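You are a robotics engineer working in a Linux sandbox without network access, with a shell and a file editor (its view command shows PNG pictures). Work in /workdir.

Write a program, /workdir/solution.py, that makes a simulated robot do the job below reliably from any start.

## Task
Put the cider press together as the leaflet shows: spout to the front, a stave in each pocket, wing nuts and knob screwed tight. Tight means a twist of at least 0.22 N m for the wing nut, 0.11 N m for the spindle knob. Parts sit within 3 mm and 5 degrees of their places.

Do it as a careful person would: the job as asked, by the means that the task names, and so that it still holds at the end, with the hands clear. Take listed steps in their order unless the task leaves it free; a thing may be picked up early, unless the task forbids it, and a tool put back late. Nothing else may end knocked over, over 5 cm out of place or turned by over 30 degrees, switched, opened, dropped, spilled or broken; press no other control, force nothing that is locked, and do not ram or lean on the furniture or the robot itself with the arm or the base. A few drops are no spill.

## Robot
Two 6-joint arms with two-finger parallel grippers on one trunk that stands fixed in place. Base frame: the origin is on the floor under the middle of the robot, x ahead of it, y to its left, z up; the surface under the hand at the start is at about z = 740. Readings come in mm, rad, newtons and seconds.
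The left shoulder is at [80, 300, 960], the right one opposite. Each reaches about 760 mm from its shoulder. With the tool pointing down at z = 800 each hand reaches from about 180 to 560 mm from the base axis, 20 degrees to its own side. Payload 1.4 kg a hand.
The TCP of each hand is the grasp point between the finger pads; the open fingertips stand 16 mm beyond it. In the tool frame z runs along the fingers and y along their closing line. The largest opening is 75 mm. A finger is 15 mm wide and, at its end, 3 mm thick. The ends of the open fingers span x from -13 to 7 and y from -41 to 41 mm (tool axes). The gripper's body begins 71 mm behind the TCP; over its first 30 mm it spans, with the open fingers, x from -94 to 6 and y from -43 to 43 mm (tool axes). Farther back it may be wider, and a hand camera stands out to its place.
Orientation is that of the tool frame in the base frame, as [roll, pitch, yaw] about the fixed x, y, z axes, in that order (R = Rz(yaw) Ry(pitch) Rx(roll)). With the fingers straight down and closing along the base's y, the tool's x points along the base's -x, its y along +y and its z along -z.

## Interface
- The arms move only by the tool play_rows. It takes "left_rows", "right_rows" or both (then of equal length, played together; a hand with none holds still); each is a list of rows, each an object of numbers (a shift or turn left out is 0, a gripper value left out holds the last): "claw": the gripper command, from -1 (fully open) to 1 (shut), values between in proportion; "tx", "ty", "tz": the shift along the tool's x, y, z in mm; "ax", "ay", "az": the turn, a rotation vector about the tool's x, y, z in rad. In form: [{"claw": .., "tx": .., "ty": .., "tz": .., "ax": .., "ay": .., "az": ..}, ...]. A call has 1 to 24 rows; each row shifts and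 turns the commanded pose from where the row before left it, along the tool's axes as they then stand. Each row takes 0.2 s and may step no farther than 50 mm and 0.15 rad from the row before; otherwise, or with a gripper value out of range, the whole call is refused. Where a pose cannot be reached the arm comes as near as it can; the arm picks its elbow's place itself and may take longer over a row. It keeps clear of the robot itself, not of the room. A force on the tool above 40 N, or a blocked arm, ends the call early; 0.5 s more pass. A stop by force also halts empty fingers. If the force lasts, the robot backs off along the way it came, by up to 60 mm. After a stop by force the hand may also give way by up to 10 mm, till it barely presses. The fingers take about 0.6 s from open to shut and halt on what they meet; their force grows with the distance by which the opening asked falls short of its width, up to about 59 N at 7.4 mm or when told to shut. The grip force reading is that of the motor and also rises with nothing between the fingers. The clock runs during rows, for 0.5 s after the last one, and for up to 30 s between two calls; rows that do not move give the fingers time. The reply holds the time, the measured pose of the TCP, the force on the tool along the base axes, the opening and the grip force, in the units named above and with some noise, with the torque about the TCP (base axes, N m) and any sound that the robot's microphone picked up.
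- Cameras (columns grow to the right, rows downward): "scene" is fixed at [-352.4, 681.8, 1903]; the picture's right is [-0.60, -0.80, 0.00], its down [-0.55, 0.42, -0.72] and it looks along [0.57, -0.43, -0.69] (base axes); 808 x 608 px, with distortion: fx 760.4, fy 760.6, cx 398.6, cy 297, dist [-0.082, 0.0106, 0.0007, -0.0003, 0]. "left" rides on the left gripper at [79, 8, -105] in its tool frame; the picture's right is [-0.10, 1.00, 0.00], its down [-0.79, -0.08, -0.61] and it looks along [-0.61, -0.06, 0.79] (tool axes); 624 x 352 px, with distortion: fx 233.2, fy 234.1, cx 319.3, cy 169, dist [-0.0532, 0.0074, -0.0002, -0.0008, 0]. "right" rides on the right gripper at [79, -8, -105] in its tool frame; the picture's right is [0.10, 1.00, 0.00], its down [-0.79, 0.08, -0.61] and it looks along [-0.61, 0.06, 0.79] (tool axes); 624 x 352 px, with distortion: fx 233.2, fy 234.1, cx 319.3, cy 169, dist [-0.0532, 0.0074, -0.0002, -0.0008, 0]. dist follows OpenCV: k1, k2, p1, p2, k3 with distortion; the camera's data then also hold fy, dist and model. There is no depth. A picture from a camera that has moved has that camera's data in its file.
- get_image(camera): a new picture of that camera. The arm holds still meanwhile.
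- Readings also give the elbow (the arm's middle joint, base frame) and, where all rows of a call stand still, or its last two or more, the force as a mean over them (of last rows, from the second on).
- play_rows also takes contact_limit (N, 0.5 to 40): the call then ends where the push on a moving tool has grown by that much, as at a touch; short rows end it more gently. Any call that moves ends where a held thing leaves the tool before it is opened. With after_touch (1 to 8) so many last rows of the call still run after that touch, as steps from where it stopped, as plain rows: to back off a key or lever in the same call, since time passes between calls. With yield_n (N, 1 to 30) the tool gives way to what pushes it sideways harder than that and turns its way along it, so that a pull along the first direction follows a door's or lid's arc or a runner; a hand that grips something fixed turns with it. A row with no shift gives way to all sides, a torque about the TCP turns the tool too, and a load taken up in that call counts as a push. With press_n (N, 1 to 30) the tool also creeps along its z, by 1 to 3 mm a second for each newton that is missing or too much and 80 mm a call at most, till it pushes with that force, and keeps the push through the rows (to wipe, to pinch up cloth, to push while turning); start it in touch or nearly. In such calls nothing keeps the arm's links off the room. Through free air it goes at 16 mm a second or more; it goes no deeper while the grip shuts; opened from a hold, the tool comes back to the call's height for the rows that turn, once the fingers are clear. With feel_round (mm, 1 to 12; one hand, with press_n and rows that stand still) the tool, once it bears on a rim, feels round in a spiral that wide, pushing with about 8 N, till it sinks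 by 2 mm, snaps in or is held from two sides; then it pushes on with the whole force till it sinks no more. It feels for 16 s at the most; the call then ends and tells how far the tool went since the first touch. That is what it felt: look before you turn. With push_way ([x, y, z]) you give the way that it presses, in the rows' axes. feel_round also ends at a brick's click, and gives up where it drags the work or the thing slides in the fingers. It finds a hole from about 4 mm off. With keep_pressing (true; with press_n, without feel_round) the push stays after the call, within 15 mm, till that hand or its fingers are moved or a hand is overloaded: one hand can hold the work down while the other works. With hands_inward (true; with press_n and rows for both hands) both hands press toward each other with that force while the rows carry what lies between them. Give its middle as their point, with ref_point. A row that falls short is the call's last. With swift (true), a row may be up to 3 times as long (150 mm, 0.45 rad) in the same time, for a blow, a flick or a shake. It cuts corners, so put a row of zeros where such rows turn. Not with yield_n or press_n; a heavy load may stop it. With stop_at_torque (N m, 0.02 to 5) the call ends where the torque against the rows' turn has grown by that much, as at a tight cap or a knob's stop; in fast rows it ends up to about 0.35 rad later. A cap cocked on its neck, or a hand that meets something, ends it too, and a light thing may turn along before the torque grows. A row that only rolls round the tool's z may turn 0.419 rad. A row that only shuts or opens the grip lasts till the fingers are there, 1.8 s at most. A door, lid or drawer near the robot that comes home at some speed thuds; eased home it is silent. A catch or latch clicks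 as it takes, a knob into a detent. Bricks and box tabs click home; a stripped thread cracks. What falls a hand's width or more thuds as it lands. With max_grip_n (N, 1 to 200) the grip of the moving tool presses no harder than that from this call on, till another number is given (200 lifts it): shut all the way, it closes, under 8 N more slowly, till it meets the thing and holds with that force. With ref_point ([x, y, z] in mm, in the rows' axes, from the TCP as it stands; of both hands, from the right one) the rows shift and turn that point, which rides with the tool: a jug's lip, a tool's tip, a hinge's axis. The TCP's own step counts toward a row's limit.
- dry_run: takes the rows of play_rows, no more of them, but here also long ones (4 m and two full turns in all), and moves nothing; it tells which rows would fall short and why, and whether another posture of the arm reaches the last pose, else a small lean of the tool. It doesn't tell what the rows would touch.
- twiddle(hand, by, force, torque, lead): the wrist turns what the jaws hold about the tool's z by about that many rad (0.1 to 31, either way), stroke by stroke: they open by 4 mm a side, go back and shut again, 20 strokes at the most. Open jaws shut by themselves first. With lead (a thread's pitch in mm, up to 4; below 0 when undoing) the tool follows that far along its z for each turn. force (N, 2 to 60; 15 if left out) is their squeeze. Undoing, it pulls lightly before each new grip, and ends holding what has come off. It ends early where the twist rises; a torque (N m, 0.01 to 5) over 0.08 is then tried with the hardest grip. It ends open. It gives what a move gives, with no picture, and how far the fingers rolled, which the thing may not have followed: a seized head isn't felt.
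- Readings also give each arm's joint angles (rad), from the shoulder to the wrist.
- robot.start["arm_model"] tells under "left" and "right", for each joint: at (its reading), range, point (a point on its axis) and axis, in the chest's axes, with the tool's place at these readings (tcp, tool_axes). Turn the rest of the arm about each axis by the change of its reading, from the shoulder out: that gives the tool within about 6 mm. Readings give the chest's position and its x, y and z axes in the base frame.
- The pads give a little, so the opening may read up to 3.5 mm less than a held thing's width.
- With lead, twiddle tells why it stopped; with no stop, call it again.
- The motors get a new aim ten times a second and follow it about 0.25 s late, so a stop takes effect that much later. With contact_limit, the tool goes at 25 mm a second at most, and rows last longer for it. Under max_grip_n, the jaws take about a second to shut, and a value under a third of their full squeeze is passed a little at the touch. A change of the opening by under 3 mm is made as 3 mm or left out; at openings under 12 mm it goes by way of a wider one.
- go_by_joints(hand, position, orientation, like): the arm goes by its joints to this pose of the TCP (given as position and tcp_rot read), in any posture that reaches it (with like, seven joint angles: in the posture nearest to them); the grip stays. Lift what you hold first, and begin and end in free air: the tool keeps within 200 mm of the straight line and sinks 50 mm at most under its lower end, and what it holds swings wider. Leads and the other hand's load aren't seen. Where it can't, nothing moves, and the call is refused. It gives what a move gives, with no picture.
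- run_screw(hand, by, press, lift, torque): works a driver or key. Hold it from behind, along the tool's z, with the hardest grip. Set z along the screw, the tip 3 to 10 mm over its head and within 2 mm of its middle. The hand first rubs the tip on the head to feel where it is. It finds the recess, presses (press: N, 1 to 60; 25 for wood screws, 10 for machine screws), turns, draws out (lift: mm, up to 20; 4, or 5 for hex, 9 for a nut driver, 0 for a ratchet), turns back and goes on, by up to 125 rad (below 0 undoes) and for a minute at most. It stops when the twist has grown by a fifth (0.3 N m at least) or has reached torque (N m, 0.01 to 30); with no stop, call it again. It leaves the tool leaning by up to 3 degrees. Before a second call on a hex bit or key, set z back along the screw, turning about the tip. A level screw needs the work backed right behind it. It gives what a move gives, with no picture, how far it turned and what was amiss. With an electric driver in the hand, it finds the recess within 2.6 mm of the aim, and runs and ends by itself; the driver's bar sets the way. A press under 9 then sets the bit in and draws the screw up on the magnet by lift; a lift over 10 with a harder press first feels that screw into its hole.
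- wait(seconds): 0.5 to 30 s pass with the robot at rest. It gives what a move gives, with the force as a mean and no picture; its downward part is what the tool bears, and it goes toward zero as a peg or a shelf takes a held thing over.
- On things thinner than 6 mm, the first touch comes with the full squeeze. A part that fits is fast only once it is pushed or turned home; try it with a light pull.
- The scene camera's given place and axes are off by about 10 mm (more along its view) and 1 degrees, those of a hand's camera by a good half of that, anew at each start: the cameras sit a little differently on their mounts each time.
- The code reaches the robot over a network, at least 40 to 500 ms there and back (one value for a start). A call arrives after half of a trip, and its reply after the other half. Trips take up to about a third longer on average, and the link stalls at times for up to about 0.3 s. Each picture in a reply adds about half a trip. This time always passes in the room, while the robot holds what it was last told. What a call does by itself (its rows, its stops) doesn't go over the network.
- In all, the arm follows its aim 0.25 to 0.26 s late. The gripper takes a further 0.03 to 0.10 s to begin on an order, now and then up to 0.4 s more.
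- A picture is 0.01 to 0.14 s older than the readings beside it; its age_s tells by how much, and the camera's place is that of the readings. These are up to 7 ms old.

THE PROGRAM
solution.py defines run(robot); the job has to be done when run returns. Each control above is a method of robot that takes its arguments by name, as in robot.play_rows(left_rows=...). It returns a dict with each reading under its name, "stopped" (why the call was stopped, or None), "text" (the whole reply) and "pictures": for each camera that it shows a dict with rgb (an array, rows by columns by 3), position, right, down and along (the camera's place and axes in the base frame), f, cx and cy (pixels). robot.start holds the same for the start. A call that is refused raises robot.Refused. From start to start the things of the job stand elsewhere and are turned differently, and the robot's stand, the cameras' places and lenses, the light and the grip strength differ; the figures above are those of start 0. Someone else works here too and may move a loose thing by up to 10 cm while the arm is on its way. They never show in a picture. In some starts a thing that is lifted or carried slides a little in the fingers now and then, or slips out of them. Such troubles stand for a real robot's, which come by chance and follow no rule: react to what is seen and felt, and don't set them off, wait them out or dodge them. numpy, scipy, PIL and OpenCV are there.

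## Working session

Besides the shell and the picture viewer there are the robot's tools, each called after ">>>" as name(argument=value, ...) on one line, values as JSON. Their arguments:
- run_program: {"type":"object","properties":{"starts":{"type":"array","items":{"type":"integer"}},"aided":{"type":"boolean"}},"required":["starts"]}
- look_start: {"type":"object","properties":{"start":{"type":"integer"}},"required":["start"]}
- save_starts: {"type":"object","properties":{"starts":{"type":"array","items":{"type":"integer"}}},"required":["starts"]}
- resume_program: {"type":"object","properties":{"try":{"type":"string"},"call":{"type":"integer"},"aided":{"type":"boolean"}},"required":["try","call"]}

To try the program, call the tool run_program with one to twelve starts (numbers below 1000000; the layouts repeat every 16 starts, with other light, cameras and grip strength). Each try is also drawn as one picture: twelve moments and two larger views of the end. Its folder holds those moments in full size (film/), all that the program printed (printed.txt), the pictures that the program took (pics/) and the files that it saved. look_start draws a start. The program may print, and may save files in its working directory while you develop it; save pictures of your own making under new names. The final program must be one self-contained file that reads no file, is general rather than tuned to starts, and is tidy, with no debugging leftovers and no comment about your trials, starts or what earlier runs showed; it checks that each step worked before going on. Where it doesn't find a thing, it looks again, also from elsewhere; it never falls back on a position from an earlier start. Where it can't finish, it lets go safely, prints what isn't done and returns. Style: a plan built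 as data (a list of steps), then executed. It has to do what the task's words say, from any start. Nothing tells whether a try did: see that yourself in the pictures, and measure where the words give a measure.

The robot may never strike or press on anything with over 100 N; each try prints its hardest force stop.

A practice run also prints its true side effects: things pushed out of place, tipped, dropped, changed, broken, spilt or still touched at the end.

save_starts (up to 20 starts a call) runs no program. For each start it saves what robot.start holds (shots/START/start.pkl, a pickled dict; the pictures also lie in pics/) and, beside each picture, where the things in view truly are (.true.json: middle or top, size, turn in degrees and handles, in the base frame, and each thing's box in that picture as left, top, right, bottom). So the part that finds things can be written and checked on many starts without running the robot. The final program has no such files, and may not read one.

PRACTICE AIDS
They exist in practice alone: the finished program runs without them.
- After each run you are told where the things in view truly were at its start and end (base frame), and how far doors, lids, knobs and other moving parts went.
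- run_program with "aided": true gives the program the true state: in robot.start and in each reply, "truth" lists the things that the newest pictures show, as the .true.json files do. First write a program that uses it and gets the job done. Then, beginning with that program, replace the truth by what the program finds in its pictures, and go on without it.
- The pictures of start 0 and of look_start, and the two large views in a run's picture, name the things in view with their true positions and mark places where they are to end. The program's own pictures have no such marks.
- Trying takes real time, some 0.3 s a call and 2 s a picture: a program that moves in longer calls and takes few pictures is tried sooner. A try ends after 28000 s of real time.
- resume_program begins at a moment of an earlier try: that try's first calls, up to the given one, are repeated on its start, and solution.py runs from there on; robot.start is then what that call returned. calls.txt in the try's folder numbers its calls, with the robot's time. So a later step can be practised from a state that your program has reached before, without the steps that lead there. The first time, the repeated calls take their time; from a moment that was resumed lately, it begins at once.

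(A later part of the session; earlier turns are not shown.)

>>> run_program(starts=[132,133,135,140,141,143,144,145])

```text
start 132: the program ran to its end; ended at 1440 s after 585 calls; force stops 11, the hardest at 40 N; side effects: none; picture: runs/051_start132/film.png
truly, at the start (base frame, mm): juice pan middle [455.0, -368.0, 752.0], turned -85.0 degrees; oak stave middle [401.0, 319.0, 796.0], turned -97.0 degrees; oak stave middle [397.0, 285.0, 796.0], turned -97.0 degrees; oak stave middle [393.0, 251.0, 796.0], turned -97.0 degrees; oak stave middle [389.0, 218.0, 796.0], turned -97.0 degrees; oak stave middle [385.0, 184.0, 796.0], turned -97.0 degrees; oak stave middle [465.0, 294.0, 796.0], turned -97.0 degrees; oak stave middle [461.0, 260.0, 796.0], turned -97.0 degrees; oak stave middle [457.0, 227.0, 796.0], turned -97.0 degrees; oak stave middle [453.0, 193.0, 796.0], turned -97.0 degrees; basket hoop middle [767.0, 160.0, 750.0], turned -170.0 degrees; pressing plate middle [476.0, 422.0, 790.0], turned 54.0 degrees; press yoke middle [655.0, -43.0, 794.0], turned -23.0 degrees; post washer middle [371.0, -24.0, 755.0], turned -78.0 degrees; post washer middle [382.0, -75.0, 755.0], turned -78.0 degrees; hand wheel middle [660.0, -252.0, 746.0], turned 95.0 degrees
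truly, at the end (base frame, mm): juice pan middle [532.0, -50.0, 778.0], turned -90.0 degrees; oak stave middle [553.0, 5.0, 820.0], turned -100.0 degrees; oak stave middle [516.0, -1.0, 820.0], turned -60.0 degrees; oak stave middle [493.0, -31.0, 820.0], turned 160.0 degrees; oak stave middle [587.0, -14.0, 820.0], turned -140.0 degrees; oak stave middle [598.0, -50.0, 820.0], turned -180.0 degrees; oak stave middle [491.0, -69.0, 820.0], turned -160.0 degrees; oak stave middle [516.0, -98.0, 820.0], turned -119.0 degrees; oak stave middle [554.0, -103.0, 820.0], turned -80.0 degrees; oak stave middle [586.0, -84.0, 820.0], turned 140.0 degrees; basket hoop middle [540.0, -46.0, 863.0], turned 97.0 degrees; pressing plate middle [545.0, -52.0, 838.0], turned 6.0 degrees; press yoke middle [682.0, -46.0, 801.0], turned -87.0 degrees; post washer middle [371.0, -24.0, 755.0], turned -78.0 degrees; post washer middle [382.0, -75.0, 755.0], turned -78.0 degrees; hand wheel middle [660.0, -252.0, 746.0], turned 95.0 degrees
step 0 pan done: call 90 (71 calls, 309 s)
step 1 stave done: call 117 (27 calls, 144 s)
step 2 stave done: call 141 (24 calls, 104 s)
step 3 stave done: call 172 (31 calls, 152 s)
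step 4 stave done: call 200 (28 calls, 125 s)
step 5 stave done: call 229 (29 calls, 110 s)
step 6 stave done: call 261 (32 calls, 246 s)
step 7 stave done: call 295 (34 calls, 161 s)
step 8 stave done: call 323 (28 calls, 130 s)
step 9 stave done: call 353 (30 calls, 138 s)
hoop: the hoop has moved
hoop: no grip takes the hoop to its place
hoop: no grip takes the hoop to its place
hoop: no grip takes the hoop to its place
hoop: no grip takes the hoop to its place
hoop: no grip takes the hoop to its place
hoop: no grip takes the hoop to its place
hoop: no grip takes the hoop to its place
hoop: the hand has no room at the hoop
hoop: the hand has no room at the hoop
hoop: the hand has no room at the hoop
step 10 hoop done: call 500 (147 calls, 1101 s)
step 11 plate done: call 537 (37 calls, 187 s)
yoke: no grip takes the yoke to its place
yoke: no grip takes the yoke to its place
yoke: no grip takes the yoke to its place
yoke: no grip takes the yoke to its place
yoke: no grip takes the yoke to its place
yoke: no grip takes the yoke to its place
yoke: no grip takes the yoke to its place
yoke: no grip takes the yoke to its place
yoke: no grip takes the yoke to its place
yoke: no grip takes the yoke to its place
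step 12 MISHAP the yoke is not in its place

start 133: the program ran to its end; ended at 2933 s after 1513 calls; force stops 0; side effects: press knob on the floor; picture: runs/051_start133/film.png
truly, at the start (base frame, mm): juice pan middle [506.0, -291.0, 752.0], turned -73.0 degrees; oak stave middle [440.0, 420.0, 796.0], turned -82.0 degrees; oak stave middle [445.0, 386.0, 796.0], turned -82.0 degrees; oak stave middle [450.0, 352.0, 796.0], turned -82.0 degrees; oak stave middle [455.0, 319.0, 796.0], turned -82.0 degrees; oak stave middle [460.0, 285.0, 796.0], turned -82.0 degrees; oak stave middle [507.0, 412.0, 796.0], turned -82.0 degrees; oak stave middle [512.0, 379.0, 796.0], turned -82.0 degrees; oak stave middle [517.0, 345.0, 796.0], turned -82.0 degrees; oak stave middle [522.0, 312.0, 796.0], turned -82.0 degrees; basket hoop middle [747.0, 327.0, 750.0], turned -85.0 degrees; pressing plate middle [801.0, 493.0, 790.0], turned -81.0 degrees; press yoke middle [754.0, 185.0, 792.0], turned 176.0 degrees; post washer middle [452.0, 77.0, 755.0], turned -81.0 degrees; post washer middle [460.0, 26.0, 755.0], turned -81.0 degrees; hand wheel middle [732.0, -147.0, 746.0], turned -62.0 degrees
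truly, at the end (base frame, mm): juice pan middle [583.0, 100.0, 778.0], turned -89.0 degrees; oak stave middle [605.0, 44.0, 820.0], turned -79.0 degrees; oak stave middle [651.0, 101.0, 820.0], turned -179.0 degrees; oak stave middle [638.0, 65.0, 820.0], turned -40.0 degrees; oak stave middle [637.0, 137.0, 820.0], turned 40.0 degrees; oak stave middle [604.0, 156.0, 820.0], turned -99.0 degrees; oak stave middle [567.0, 51.0, 820.0], turned -119.0 degrees; oak stave middle [542.0, 119.0, 820.0], turned 161.0 degrees; oak stave middle [567.0, 149.0, 820.0], turned -60.0 degrees; oak stave middle [543.0, 80.0, 820.0], turned -159.0 degrees; basket hoop middle [595.0, 100.0, 862.0], turned -90.0 degrees; pressing plate middle [596.0, 100.0, 838.0], turned -54.0 degrees; press yoke middle [594.0, 99.0, 949.0], turned 90.0 degrees; post washer middle [594.0, 202.0, 943.0], turned -128.0 degrees; post washer middle [595.0, -3.0, 943.0], turned 130.0 degrees; hand wheel middle [594.0, 99.0, 984.0], turned 0.0 degrees
step 0 pan done: call 111 (91 calls, 429 s)
step 1 stave done: call 154 (43 calls, 192 s)
step 2 stave done: call 181 (27 calls, 86 s)
step 3 stave done: call 223 (42 calls, 177 s)
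step 4 stave done: call 259 (36 calls, 187 s)
step 5 stave done: call 286 (27 calls, 111 s)
step 6 stave done: call 320 (34 calls, 153 s)
step 7 stave done: call 352 (32 calls, 134 s)
step 8 stave done: call 377 (25 calls, 110 s)
step 9 stave done: call 434 (57 calls, 301 s)
hoop: the hoop is not where it was
step 10 hoop done: call 524 (90 calls, 456 s)
plate: no grip takes the plate to its place
plate: no grip takes the plate to its place
plate: no grip takes the plate to its place
plate: no grip takes the plate to its place
plate: no grip takes the plate to its place
plate: no grip takes the plate to its place
plate: no grip takes the plate to its place
plate: no grip takes the plate to its place
step 11 plate done: call 625 (101 calls, 554 s)
step 12 yoke done: call 659 (34 calls, 146 s)
step 13 washer done: call 691 (32 calls, 193 s)
washer: the washer 1 is not where it was
step 14 washer done: call 730 (39 calls, 175 s)
step 15 nut done: call 953 (223 calls, 952 s)
step 16 nut done: call 1184 (231 calls, 839 s)
step 17 wheel done: call 1246 (62 calls, 262 s)
knob: the knob is not seen where it was let go
knob: the knob is nowhere to be seen
knob: the knob is nowhere to be seen
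knob: the knob is nowhere to be seen
knob: the knob is nowhere to be seen
knob: the knob is nowhere to be seen
knob: the knob is nowhere to be seen
knob: the knob is nowhere to be seen
knob: the knob is nowhere to be seen
knob: the knob is nowhere to be seen
step 18 MISHAP the knob is not in its place

start 135: the program ran to its end; ended at 704 s after 260 calls; force stops 0; side effects: none; picture: runs/051_start135/film.png
truly, at the start (base frame, mm): juice pan middle [347.0, -266.0, 752.0], turned -104.0 degrees; oak stave middle [308.0, 471.0, 796.0], turned -88.0 degrees; oak stave middle [309.0, 437.0, 796.0], turned -88.0 degrees; oak stave middle [311.0, 403.0, 796.0], turned -88.0 degrees; oak stave middle [312.0, 369.0, 796.0], turned -88.0 degrees; oak stave middle [313.0, 335.0, 796.0], turned -88.0 degrees; oak stave middle [375.0, 456.0, 796.0], turned -88.0 degrees; oak stave middle [376.0, 422.0, 796.0], turned -88.0 degrees; oak stave middle [377.0, 388.0, 796.0], turned -88.0 degrees; oak stave middle [378.0, 354.0, 796.0], turned -88.0 degrees; basket hoop middle [518.0, 473.0, 750.0], turned 175.0 degrees; pressing plate middle [348.0, 632.0, 790.0], turned 144.0 degrees; press yoke middle [619.0, 162.0, 792.0], turned 31.0 degrees; post washer middle [320.0, 178.0, 755.0], turned -86.0 degrees; post washer middle [324.0, 126.0, 755.0], turned -86.0 degrees; hand wheel middle [556.0, -53.0, 746.0], turned -88.0 degrees
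truly, at the end (base frame, mm): juice pan middle [433.0, 149.0, 778.0], turned -89.0 degrees; oak stave middle [456.0, 94.0, 820.0], turned -80.0 degrees; oak stave middle [489.0, 113.0, 820.0], turned -40.0 degrees; oak stave middle [519.0, 220.0, 797.0], turned -179.0 degrees; oak stave middle [312.0, 369.0, 796.0], turned -88.0 degrees; oak stave middle [313.0, 335.0, 796.0], turned -88.0 degrees; oak stave middle [375.0, 456.0, 796.0], turned -88.0 degrees; oak stave middle [376.0, 422.0, 796.0], turned -88.0 degrees; oak stave middle [377.0, 388.0, 796.0], turned -88.0 degrees; oak stave middle [378.0, 354.0, 796.0], turned -88.0 degrees; basket hoop middle [518.0, 473.0, 750.0], turned 175.0 degrees; pressing plate middle [348.0, 632.0, 790.0], turned 144.0 degrees; press yoke middle [576.0, 152.0, 801.0], turned -89.0 degrees; post washer middle [320.0, 178.0, 755.0], turned -86.0 degrees; post washer middle [324.0, 126.0, 755.0], turned -86.0 degrees; hand wheel middle [556.0, -53.0, 746.0], turned -88.0 degrees
pan: the left arm finds no free path
pan: the left arm finds no free path
pan: the left arm finds no free path
step 0 pan done: call 104 (85 calls, 548 s)
step 1 stave done: call 127 (23 calls, 153 s)
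step 2 stave done: call 152 (25 calls, 117 s)
stave: the left arm finds no free path
stave: the left arm finds no free path
stave: the left arm finds no free path
stave: the left arm finds no free path
stave: the left arm finds no free path
stave: the left arm finds no free path
stave: the left arm finds no free path
stave: the left arm finds no free path
stave: the left arm finds no free path
stave: the stave 3 does not go in
step 3 MISHAP the stave is not in its place

start 140: the program did not end by itself; ended at 56 s after 17 calls; force stops 0; side effects: none; picture: runs/051_start140/film.png
truly, at the start (base frame, mm): juice pan middle [407.0, -220.0, 752.0], turned -93.0 degrees; oak stave middle [398.0, 405.0, 796.0], turned -91.0 degrees; oak stave middle [397.0, 371.0, 796.0], turned -91.0 degrees; oak stave middle [396.0, 337.0, 796.0], turned -91.0 degrees; oak stave middle [396.0, 303.0, 796.0], turned -91.0 degrees; oak stave middle [395.0, 269.0, 796.0], turned -91.0 degrees; oak stave middle [464.0, 387.0, 796.0], turned -91.0 degrees; oak stave middle [463.0, 353.0, 796.0], turned -91.0 degrees; oak stave middle [462.0, 319.0, 796.0], turned -91.0 degrees; oak stave middle [461.0, 285.0, 796.0], turned -91.0 degrees; basket hoop middle [659.0, 259.0, 750.0], turned 41.0 degrees; pressing plate middle [490.0, 490.0, 790.0], turned 174.0 degrees; press yoke middle [714.0, -24.0, 791.0], turned 14.0 degrees; post washer middle [336.0, 84.0, 755.0], turned -92.0 degrees; post washer middle [335.0, 32.0, 755.0], turned -92.0 degrees; hand wheel middle [592.0, -207.0, 746.0], turned -83.0 degrees
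truly, at the end (base frame, mm): juice pan middle [407.0, -220.0, 752.0], turned -93.0 degrees; oak stave middle [398.0, 405.0, 796.0], turned -91.0 degrees; oak stave middle [397.0, 371.0, 796.0], turned -91.0 degrees; oak stave middle [396.0, 337.0, 796.0], turned -91.0 degrees; oak stave middle [396.0, 303.0, 796.0], turned -91.0 degrees; oak stave middle [395.0, 269.0, 796.0], turned -91.0 degrees; oak stave middle [464.0, 387.0, 796.0], turned -91.0 degrees; oak stave middle [463.0, 353.0, 796.0], turned -91.0 degrees; oak stave middle [462.0, 319.0, 796.0], turned -91.0 degrees; oak stave middle [461.0, 285.0, 796.0], turned -91.0 degrees; basket hoop middle [659.0, 259.0, 750.0], turned 41.0 degrees; pressing plate middle [490.0, 490.0, 790.0], turned 174.0 degrees; press yoke middle [714.0, -24.0, 791.0], turned 14.0 degrees; post washer middle [336.0, 84.0, 755.0], turned -92.0 degrees; post washer middle [335.0, 32.0, 755.0], turned -92.0 degrees; hand wheel middle [592.0, -207.0, 746.0], turned -83.0 degrees

start 141: the program ran to its end; ended at 2809 s after 1389 calls; force stops 3, the hardest at 46 N; side effects: none; picture: runs/051_start141/film.png
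truly, at the start (base frame, mm): juice pan middle [434.0, -297.0, 752.0], turned 103.0 degrees; oak stave middle [437.0, 374.0, 796.0], turned -102.0 degrees; oak stave middle [430.0, 341.0, 796.0], turned -102.0 degrees; oak stave middle [423.0, 308.0, 796.0], turned -102.0 degrees; oak stave middle [416.0, 274.0, 796.0], turned -102.0 degrees; oak stave middle [409.0, 241.0, 796.0], turned -102.0 degrees; oak stave middle [498.0, 344.0, 796.0], turned -102.0 degrees; oak stave middle [491.0, 311.0, 796.0], turned -102.0 degrees; oak stave middle [484.0, 278.0, 796.0], turned -102.0 degrees; oak stave middle [477.0, 244.0, 796.0], turned -102.0 degrees; basket hoop middle [649.0, 268.0, 750.0], turned -121.0 degrees; pressing plate middle [756.0, 448.0, 790.0], turned 23.0 degrees; press yoke middle [672.0, 22.0, 797.0], turned 14.0 degrees; post washer middle [407.0, 32.0, 755.0], turned -73.0 degrees; post washer middle [422.0, -18.0, 755.0], turned -73.0 degrees; hand wheel middle [648.0, -191.0, 746.0], turned -92.0 degrees
truly, at the end (base frame, mm): juice pan middle [532.0, 49.0, 778.0], turned -90.0 degrees; oak stave middle [600.0, 49.0, 820.0], turned -180.0 degrees; oak stave middle [554.0, -6.0, 820.0], turned -80.0 degrees; oak stave middle [554.0, 104.0, 820.0], turned -100.0 degrees; oak stave middle [587.0, 85.0, 820.0], turned -140.0 degrees; oak stave middle [588.0, 13.0, 820.0], turned 140.0 degrees; oak stave middle [491.0, 30.0, 820.0], turned -159.0 degrees; oak stave middle [516.0, 1.0, 820.0], turned -120.0 degrees; oak stave middle [516.0, 98.0, 820.0], turned -60.0 degrees; oak stave middle [492.0, 69.0, 820.0], turned -19.0 degrees; basket hoop middle [545.0, 49.0, 862.0], turned -136.0 degrees; pressing plate middle [546.0, 50.0,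 838.0], turned 34.0 degrees; press yoke middle [545.0, 50.0, 949.0], turned 90.0 degrees; post washer middle [544.0, 152.0, 943.0], turned 114.0 degrees; post washer middle [545.0, -52.0, 943.0], turned -86.0 degrees; hand wheel middle [545.0, 50.0, 984.0], turned -180.0 degrees
step 0 pan done: call 83 (65 calls, 329 s)
step 1 stave done: call 110 (27 calls, 138 s)
step 2 stave done: call 153 (43 calls, 195 s)
step 3 stave done: call 185 (32 calls, 163 s)
step 4 stave done: call 216 (31 calls, 149 s)
step 5 stave done: call 247 (31 calls, 163 s)
step 6 stave done: call 277 (30 calls, 135 s)
step 7 stave done: call 306 (29 calls, 126 s)
step 8 stave done: call 337 (31 calls, 146 s)
step 9 stave done: call 364 (27 calls, 131 s)
step 10 hoop done: call 441 (77 calls, 388 s)
step 11 plate done: call 515 (74 calls, 379 s)
step 12 yoke done: call 562 (47 calls, 308 s)
step 13 washer done: call 587 (25 calls, 165 s)
step 14 washer done: call 616 (29 calls, 168 s)
nut: the fingers closed to 0.0 mm on the nut 1
step 15 nut done: call 867 (251 calls, 1091 s)
step 16 nut done: call 1110 (243 calls, 1015 s)
step 17 wheel done: call 1168 (58 calls, 270 s)
step 18 knob done: call 1387 (219 calls, 1459 s)

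start 143: the program ran to its end; ended at 2513 s after 1161 calls; force stops 0; side effects: none; picture: runs/051_start143/film.png
truly, at the start (base frame, mm): juice pan middle [408.0, -327.0, 752.0], turned 78.0 degrees; oak stave middle [367.0, 328.0, 796.0], turned -90.0 degrees; oak stave middle [367.0, 294.0, 796.0], turned -90.0 degrees; oak stave middle [367.0, 260.0, 796.0], turned -90.0 degrees; oak stave middle [367.0, 226.0, 796.0], turned -90.0 degrees; oak stave middle [367.0, 192.0, 796.0], turned -90.0 degrees; oak stave middle [433.0, 311.0, 796.0], turned -90.0 degrees; oak stave middle [433.0, 277.0, 796.0], turned -90.0 degrees; oak stave middle [433.0, 243.0, 796.0], turned -90.0 degrees; oak stave middle [433.0, 209.0, 796.0], turned -90.0 degrees; basket hoop middle [581.0, 273.0, 750.0], turned -107.0 degrees; pressing plate middle [386.0, 436.0, 790.0], turned -23.0 degrees; press yoke middle [703.0, -125.0, 757.0], turned -150.0 degrees; post washer middle [329.0, 16.0, 755.0], turned -97.0 degrees; post washer middle [323.0, -36.0, 755.0], turned -97.0 degrees; hand wheel middle [646.0, -288.0, 746.0], turned -180.0 degrees
truly, at the end (base frame, mm): juice pan middle [482.0, 0.0, 778.0], turned -90.0 degrees; oak stave middle [466.0, 48.0, 820.0], turned -60.0 degrees; oak stave middle [442.0, 19.0, 820.0], turned 160.0 degrees; oak stave middle [537.0, -36.0, 820.0], turned -39.0 degrees; oak stave middle [551.0, 0.0, 820.0], turned -179.0 degrees; oak stave middle [537.0, 37.0, 820.0], turned -139.0 degrees; oak stave middle [442.0, -20.0, 820.0], turned -159.0 degrees; oak stave middle [467.0, -49.0, 820.0], turned -120.0 degrees; oak stave middle [505.0, -56.0, 820.0], turned -80.0 degrees; oak stave middle [504.0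, 55.0, 820.0], turned -99.0 degrees; basket hoop middle [495.0, -1.0, 862.0], turned -96.0 degrees; pressing plate middle [495.0, 1.0, 838.0], turned -72.0 degrees; press yoke middle [495.0, 0.0, 949.0], turned -90.0 degrees; post washer middle [495.0, -103.0, 943.0], turned 5.0 degrees; post washer middle [496.0, 102.0, 943.0], turned -100.0 degrees; hand wheel middle [494.0, 0.0, 984.0], turned -180.0 degrees
pan: the pan is not where it was
step 0 pan done: call 64 (45 calls, 258 s)
step 1 stave done: call 93 (29 calls, 152 s)
step 2 stave done: call 121 (28 calls, 112 s)
step 3 stave done: call 147 (26 calls, 92 s)
step 4 stave done: call 179 (32 calls, 125 s)
step 5 stave done: call 209 (30 calls, 145 s)
step 6 stave done: call 240 (31 calls, 128 s)
step 7 stave done: call 265 (25 calls, 124 s)
step 8 stave done: call 293 (28 calls, 146 s)
step 9 stave done: call 320 (27 calls, 105 s)
hoop: the hand has no room at the hoop
hoop: the hand has no room at the hoop
hoop: the hand has no room at the hoop
hoop: the hand has no room at the hoop
The hoop may be off its place.
step 10 hoop done: call 389 (69 calls, 387 s)
step 11 plate done: call 495 (106 calls, 496 s)
step 12 yoke done: call 545 (50 calls, 325 s)
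step 13 washer done: call 572 (27 calls, 161 s)
step 14 washer done: call 598 (26 calls, 157 s)
nut: the nut 2 has shifted in the fingers
step 15 nut done: call 838 (240 calls, 1283 s)
step 16 nut done: call 973 (135 calls, 653 s)
step 17 wheel done: call 1004 (31 calls, 116 s)
step 18 knob done: call 1160 (156 calls, 1112 s)

start 144: the program ran to its end; ended at 2261 s after 988 calls; force stops 0; side effects: none; picture: runs/051_start144/film.png
truly, at the start (base frame, mm): juice pan middle [364.0, -302.0, 752.0], turned 85.0 degrees; oak stave middle [307.0, 337.0, 796.0], turned -96.0 degrees; oak stave middle [303.0, 303.0, 796.0], turned -96.0 degrees; oak stave middle [300.0, 269.0, 796.0], turned -96.0 degrees; oak stave middle [296.0, 235.0, 796.0], turned -96.0 degrees; oak stave middle [293.0, 201.0, 796.0], turned -96.0 degrees; oak stave middle [371.0, 313.0, 796.0], turned -96.0 degrees; oak stave middle [367.0, 279.0, 796.0], turned -96.0 degrees; oak stave middle [364.0, 245.0, 796.0], turned -96.0 degrees; oak stave middle [360.0, 211.0, 796.0], turned -96.0 degrees; basket hoop middle [613.0, 237.0, 750.0], turned 102.0 degrees; pressing plate middle [519.0, 449.0, 790.0], turned 140.0 degrees; press yoke middle [679.0, 59.0, 792.0], turned -178.0 degrees; post washer middle [309.0, 16.0, 755.0], turned -79.0 degrees; post washer middle [319.0, -35.0, 755.0], turned -79.0 degrees; hand wheel middle [545.0, -217.0, 746.0], turned -88.0 degrees
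truly, at the end (base frame, mm): juice pan middle [433.0, -1.0, 778.0], turned -90.0 degrees; oak stave middle [416.0, 47.0, 820.0], turned 120.0 degrees; oak stave middle [501.0, -1.0, 820.0], turned -180.0 degrees; oak stave middle [488.0, 35.0, 820.0], turned -140.0 degrees; oak stave middle [454.0, 54.0, 820.0], turned -100.0 degrees; oak stave middle [488.0, -37.0, 820.0], turned -41.0 degrees; oak stave middle [454.0, -56.0, 820.0], turned -80.0 degrees; oak stave middle [394.0, -19.0, 820.0], turned -160.0 degrees; oak stave middle [392.0, 19.0, 820.0], turned 160.0 degrees; oak stave middle [417.0, -50.0, 820.0], turned -120.0 degrees; basket hoop middle [444.0, -1.0, 863.0], turned 126.0 degrees; pressing plate middle [445.0, -1.0, 838.0], turned 73.0 degrees; press yoke middle [445.0, 0.0, 949.0], turned 90.0 degrees; post washer middle [445.0, 101.0, 943.0], turned 39.0 degrees; post washer middle [445.0, -102.0, 943.0], turned 145.0 degrees; hand wheel middle [445.0, 0.0, 984.0], turned -90.0 degrees
step 0 pan done: call 64 (45 calls, 234 s)
step 1 stave done: call 92 (28 calls, 185 s)
step 2 stave done: call 122 (30 calls, 166 s)
step 3 stave done: call 152 (30 calls, 184 s)
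step 4 stave done: call 180 (28 calls, 129 s)
step 5 stave done: call 208 (28 calls, 151 s)
step 6 stave done: call 239 (31 calls, 169 s)
step 7 stave done: call 269 (30 calls, 154 s)
step 8 stave done: call 295 (26 calls, 148 s)
step 9 stave done: call 318 (23 calls, 108 s)
step 10 hoop done: call 351 (33 calls, 197 s)
step 11 plate done: call 392 (41 calls, 219 s)
step 12 yoke done: call 447 (55 calls, 296 s)
step 13 washer done: call 476 (29 calls, 315 s)
step 14 washer done: call 505 (29 calls, 200 s)
step 15 nut done: call 668 (163 calls, 769 s)
step 16 nut done: call 803 (135 calls, 701 s)
step 17 wheel done: call 836 (33 calls, 138 s)
step 18 knob done: call 987 (151 calls, 1069 s)

start 145: the program ran to its end; ended at 2428 s after 1114 calls; force stops 1, the hardest at 40 N; side effects: none; picture: runs/051_start145/film.png
truly, at the start (base frame, mm): juice pan middle [348.0, -293.0, 752.0], turned -75.0 degrees; oak stave middle [326.0, 320.0, 796.0], turned -106.0 degrees; oak stave middle [316.0, 288.0, 796.0], turned -106.0 degrees; oak stave middle [307.0, 255.0, 796.0], turned -106.0 degrees; oak stave middle [297.0, 222.0, 796.0], turned -106.0 degrees; oak stave middle [288.0, 190.0, 796.0], turned -106.0 degrees; oak stave middle [384.0, 286.0, 796.0], turned -106.0 degrees; oak stave middle [375.0, 253.0, 796.0], turned -106.0 degrees; oak stave middle [365.0, 220.0, 796.0], turned -106.0 degrees; oak stave middle [356.0, 188.0, 796.0], turned -106.0 degrees; basket hoop middle [581.0, 267.0, 750.0], turned 58.0 degrees; pressing plate middle [449.0, 450.0, 790.0], turned -172.0 degrees; press yoke middle [698.0, -4.0, 757.0], turned -90.0 degrees; post washer middle [283.0, 25.0, 755.0], turned -94.0 degrees; post washer middle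 [279.0, -27.0, 755.0], turned -94.0 degrees; hand wheel middle [575.0, -254.0, 746.0], turned -71.0 degrees
truly, at the end (base frame, mm): juice pan middle [432.0, -1.0, 778.0], turned -90.0 degrees; oak stave middle [501.0, -1.0, 820.0], turned -180.0 degrees; oak stave middle [487.0, 36.0, 820.0], turned -140.0 degrees; oak stave middle [416.0, 48.0, 820.0], turned 120.0 degrees; oak stave middle [454.0, 54.0, 820.0], turned -100.0 degrees; oak stave middle [487.0, -36.0, 820.0], turned -40.0 degrees; oak stave middle [454.0, -56.0, 820.0], turned -80.0 degrees; oak stave middle [391.0, -20.0, 820.0], turned -159.0 degrees; oak stave middle [391.0, 19.0, 820.0], turned -20.0 degrees; oak stave middle [416.0, -50.0, 820.0], turned -120.0 degrees; basket hoop middle [444.0, -1.0, 862.0], turned 42.0 degrees; pressing plate middle [445.0, 0.0, 838.0], turned 126.0 degrees; press yoke middle [445.0, 0.0, 949.0], turned -90.0 degrees; post washer middle [445.0, 101.0, 943.0], turned 27.0 degrees; post washer middle [445.0, -102.0, 943.0], turned 8.0 degrees; hand wheel middle [445.0, 0.0, 984.0], turned -90.0 degrees
step 0 pan done: call 73 (54 calls, 267 s)
step 1 stave done: call 110 (37 calls, 215 s)
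step 2 stave done: call 137 (27 calls, 158 s)
step 3 stave done: call 166 (29 calls, 136 s)
step 4 stave done: call 192 (26 calls, 108 s)
step 5 stave done: call 218 (26 calls, 138 s)
step 6 stave done: call 255 (37 calls, 215 s)
step 7 stave done: call 290 (35 calls, 182 s)
step 8 stave done: call 316 (26 calls, 151 s)
step 9 stave done: call 343 (27 calls, 112 s)
step 10 hoop done: call 412 (69 calls, 355 s)
step 11 plate done: call 475 (63 calls, 293 s)
step 12 yoke done: call 534 (59 calls, 434 s)
step 13 washer done: call 562 (28 calls, 180 s)
step 14 washer done: call 588 (26 calls, 173 s)
step 15 nut done: call 751 (163 calls, 747 s)
nut: the fingers closed to 0.0 mm on the nut 2
step 16 nut done: call 933 (182 calls, 935 s)
step 17 wheel done: call 967 (34 calls, 141 s)
step 18 knob done: call 1110 (143 calls, 1111 s)
```

```bash
cd /workdir; ls runs | tail -12; wc -l src/*.py; for s in 140; do ls -la runs/051_start$s; cat runs/051_start$s/printed.txt | tail -20; tail -30 runs/051_start$s/log.txt; cat runs/051_start$s/calls.txt; done
```

```text
048_start107
048_start125
049_start117
050_start117
051_start132
051_start133
051_start135
051_start140
051_start141
051_start143
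051_start144
051_start145
   215 src/a_geom.py
    38 src/a_hue.py
   140 src/b_mesh.py
    86 src/c_hand.py
   208 src/d_vision.py
    96 src/e_parts.py
   226 src/f_belief.py
    14 src/g_paint.py
   304 src/h_sight.py
   159 src/i_grips.py
   207 src/j_plan.py
   111 src/k_paths.py
   141 src/l_arms.py
    49 src/m_steps.py
   168 src/n_look.py
   275 src/o_handle.py
    99 src/p_screw.py
   231 src/q_job.py
  2767 total
total 9344
drwxr-xr-x  4 agent agent    4096 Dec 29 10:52 .
drwxr-xr-x 97 agent agent    4096 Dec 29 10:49 ..
-rw-r--r--  1 agent agent     330 Jan  1  1970 calls.txt
drwxr-xr-x  2 agent agent    4096 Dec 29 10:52 film
-rw-r--r--  1 agent agent 1241607 Jan  1  1970 film.png
-rw-r--r--  1 agent agent    8917 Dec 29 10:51 log.txt
-rw-r--r--  1 agent agent    6008 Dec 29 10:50 p0004.pkl
-rw-r--r--  1 agent agent    5344 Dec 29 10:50 p0006.pkl
-rw-r--r--  1 agent agent    5344 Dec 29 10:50 p0008.pkl
-rw-r--r--  1 agent agent    5344 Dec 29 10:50 p0010.pkl
-rw-r--r--  1 agent agent    5344 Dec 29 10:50 p0012.pkl
-rw-r--r--  1 agent agent    5344 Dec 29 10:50 p0014.pkl
-rw-r--r--  1 agent agent    5344 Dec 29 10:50 p0016.pkl
-rw-r--r--  1 agent agent    6008 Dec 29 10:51 p0017.pkl
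drwxr-xr-x  2 agent agent    4096 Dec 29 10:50 pics
-rw-r--r--  1 agent agent       0 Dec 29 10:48 printed.txt
-rw-r--r--  1 agent agent      96 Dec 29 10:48 solution.py
-rw-r--r--  1 agent agent 1496921 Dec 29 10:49 v0004.pkl
-rw-r--r--  1 agent agent  843221 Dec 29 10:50 v0006.pkl
-rw-r--r--  1 agent agent  843278 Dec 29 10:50 v0008.pkl
-rw-r--r--  1 agent agent  843335 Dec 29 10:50 v0010.pkl
-rw-r--r--  1 agent agent  843335 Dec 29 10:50 v0012.pkl
-rw-r--r--  1 agent agent  843335 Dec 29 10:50 v0014.pkl
-rw-r--r--  1 agent agent  843335 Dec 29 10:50 v0016.pkl
-rw-r--r--  1 agent agent 1658189 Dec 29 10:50 v0017.pkl
12|106s        R stave 1 ok sup 0.66 seen 50 sur 3 [ 0.3  0.2 -0.5] [ 0.  -0.2  0.8]
13|109s     play 8  l [ 339.1  151.  1009.9] F[0.6 0.3 1.4] T[0.01, 0.03, -0.02] w75.0
13|109s      lag [-0.1  0.1 -0.1 -0.2 -0.1  0.1] sag [ 0.   0.  -0.  -0.1 -0.   0.1]
14|111s        L base ok sup 0.81 seen 331 sur 1 [ 1.3 -1.4  0.3] [-0.2  0.  -0. ]
14|111s        L rack ok sup 0.79 seen 68 sur 8 [0.8 0.  1.8] [ 0.5 -0.1  0.2]
14|111s        L pan ok sup 0.61 seen 395 sur 2 [ 0.2 -0.4  1. ] [-0.1  0.   0.1]
14|111s        L hoop ok sup 0.77 seen 201 sur 6 [-0.6 -0.3 -1.5] [-0.1  0.2 -0.4]
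14|111s        L yoke ok sup 0.68 seen 115 sur 1 [ 0.3 -0.1 -0.2] [-0.  -0.1  0. ]
14|111s        L rest ok sup 0.59 seen 115 sur 0 [ 0.1  0.  -0.1] [-0.  -0.   0.1]
14|111s        L cradle ok sup 0.70 seen 67 sur 4 [-0.3 -0.3 -0.6] [ 0.   0.1 -0.1]
14|111s        L stave 7 ok sup 0.82 seen 58 sur 3 [-0.1 -0.  -0.5] [ 0.2 -0.2 -1.3]
15|114s     play 8  r [ 338.2 -151.3 1008.1] F[-0.2 -0.1 -0.1] T[-0.01, 0.02, 0.02] w75.0
15|114s      lag [ 0.1  0.2 -0.7  0.1  0.2 -0. ] sag [ 0.1 -0.  -0.2 -0.2  0.1  0.1]
16|117s        R base ok sup 0.83 seen 267 sur 3 [1.  1.1 2.1] [0.3 0.1 0.1]
16|117s        R pan ok sup 0.59 seen 511 sur 2 [ 0.9  0.7 -1.3] [0.1 0.1 0.1]
16|117s        R rack ok sup 0.79 seen 78 sur 0 [ 0.1 -0.  -0.5] [-0.  0. -0.]
16|117s        R yoke ok sup 0.60 seen 126 sur 2 [ 0.5 -0.  -0.9] [ 0.1 -0.6  0.1]
16|117s        R wheel ok sup 0.71 seen 182 sur 2 [ 0.2  0.3 -0.9] [ 0.1  0.1 -0.3]
16|117s        R cradle ok sup 0.61 seen 78 sur 2 [ 0.3 -0.   0.5] [ 0.  -0.1 -0.1]
16|117s        R rest ok sup 0.48 seen 101 sur 1 [ 0.3  0.2 -0. ] [-0.  0.  0.]
16|117s        R plate NO sup 0.49 seen 32 sur 0 [-0.2  0.   0.5] [ 0.1 -0.   0.2]
16|118s        R hoop ok sup 0.73 seen 53 sur 1 [ 0.2 -0.3 -0.4] [-0.   0.   0.7]
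17|120s        S base ok sup 0.84 seen 195 sur 2 [-0.3  0.2  0.2] [-0.   0.1 -0. ]
17|120s        S rack ok sup 0.64 seen 138 sur 0 [-0.  -0.  -0.1] [0. 0. 0.]
17|120s        S yoke ok sup 0.69 seen 181 sur 1 [-0.2  0.  -0.3] [0.1 0.2 0. ]
17|120s        S pan ok sup 0.74 seen 15 sur 0 [-0.2  0.   0.3] [-0.   0.  -0.1]
17|121s        S hoop ok sup 0.84 seen 187 sur 2 [-0.2  0.5  1.1] [ 0.  -0.1  0.2]
17|121s        S cradle ok sup 0.78 seen 113 sur 2 [ 0.2  0.1 -0. ] [-0.  -0.   0.3]
17|121s        S plate ok sup 0.69 seen 139 sur 8 [ 0.7 -0.4 -0.1] [ 0.   0.1 -0.2]
17|121s        S rest ok sup 0.61 seen 59 sur 3 [-0.3 -0.   0.3] [0.  0.  0.4]
1 7.3 s play_rows
2 13.0 s play_rows
3 15.6 s play_rows
4 16.0 s get_image
5 34.4 s play_rows
6 34.8 s get_image
7 40.3 s play_rows
8 40.7 s get_image
9 44.0 s play_rows
10 44.4 s get_image
11 47.8 s play_rows
12 48.2 s get_image
13 51.2 s play_rows
14 51.6 s get_image
15 54.6 s play_rows
16 55.0 s get_image
17 55.8 s get_image
```

```bash
cd /workdir; cat /sys/fs/cgroup/memory.events 2>/dev/null; cat /sys/fs/cgroup/memory.peak 2>/dev/null; cat /sys/fs/cgroup/memory.max; free -m; dmesg 2>/dev/null | tail -5; nproc; ps aux --sort=-rss | head; df -h /workdir | tail -1; for s in 132 133 135 141 143 144 145; do echo $s $(ls -la --time-style=+%H:%M runs/051_start$s/log.txt | awk '{print $6}') $(wc -l < runs/051_start$s/calls.txt) $(tail -1 runs/051_start$s/calls.txt); done
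```

```text
               total        used        free      shared  buff/cache   available
Mem:            3984         310        3724          13         148        3674
Swap:              0           0           0
2
USER       PID %CPU %MEM    VSZ   RSS TTY      STAT START   TIME COMMAND
root         1  0.5  0.3  65952 13448 ?        S<Ll 02:36   3:32 /process_api --firecracker-init --addr 0.0.0.0:2024 --max-ws-buffer-size 32768 --block-local-connections --log-vsock-port 5002 --control-vsock-port 5001 --listen-vsock-port 2024 --tcp-readiness-only --auth-required
agent    13615  0.0  0.1   7112  4228 ?        R    12:59   0:00 ps aux --sort=-rss
agent     1844  0.0  0.0   5928  3436 ?        Ss   02:43   0:00 bash /dev/fd/3
agent    13616  0.0  0.0   7696  3308 ?        S    12:59   0:00 head
agent    13605  0.0  0.0   5928  3184 ?        S    12:59   0:00 bash /dev/fd/3
agent    13606  0.0  0.0   5668  2696 ?        S    12:59   0:00 bash /dev/fd/3
root         2  0.0  0.0      0     0 ?        S    02:36   0:00 [kthreadd]
/dev/vda        252G  9.4G   72G  12% /
132 11:56 585 585 1440.3 s play_rows
133 12:44 1513 1513 2932.9 s play_rows
135 11:19 260 260 703.6 s play_rows
141 12:50 1389 1389 2809.1 s play_rows
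143 12:36 1161 1161 2512.7 s play_rows
144 12:27 988 988 2261.2 s play_rows
145 12:36 1114 1114 2427.8 s play_rowscat: /sys/fs/cgroup/memory.max: No such file or directory
```

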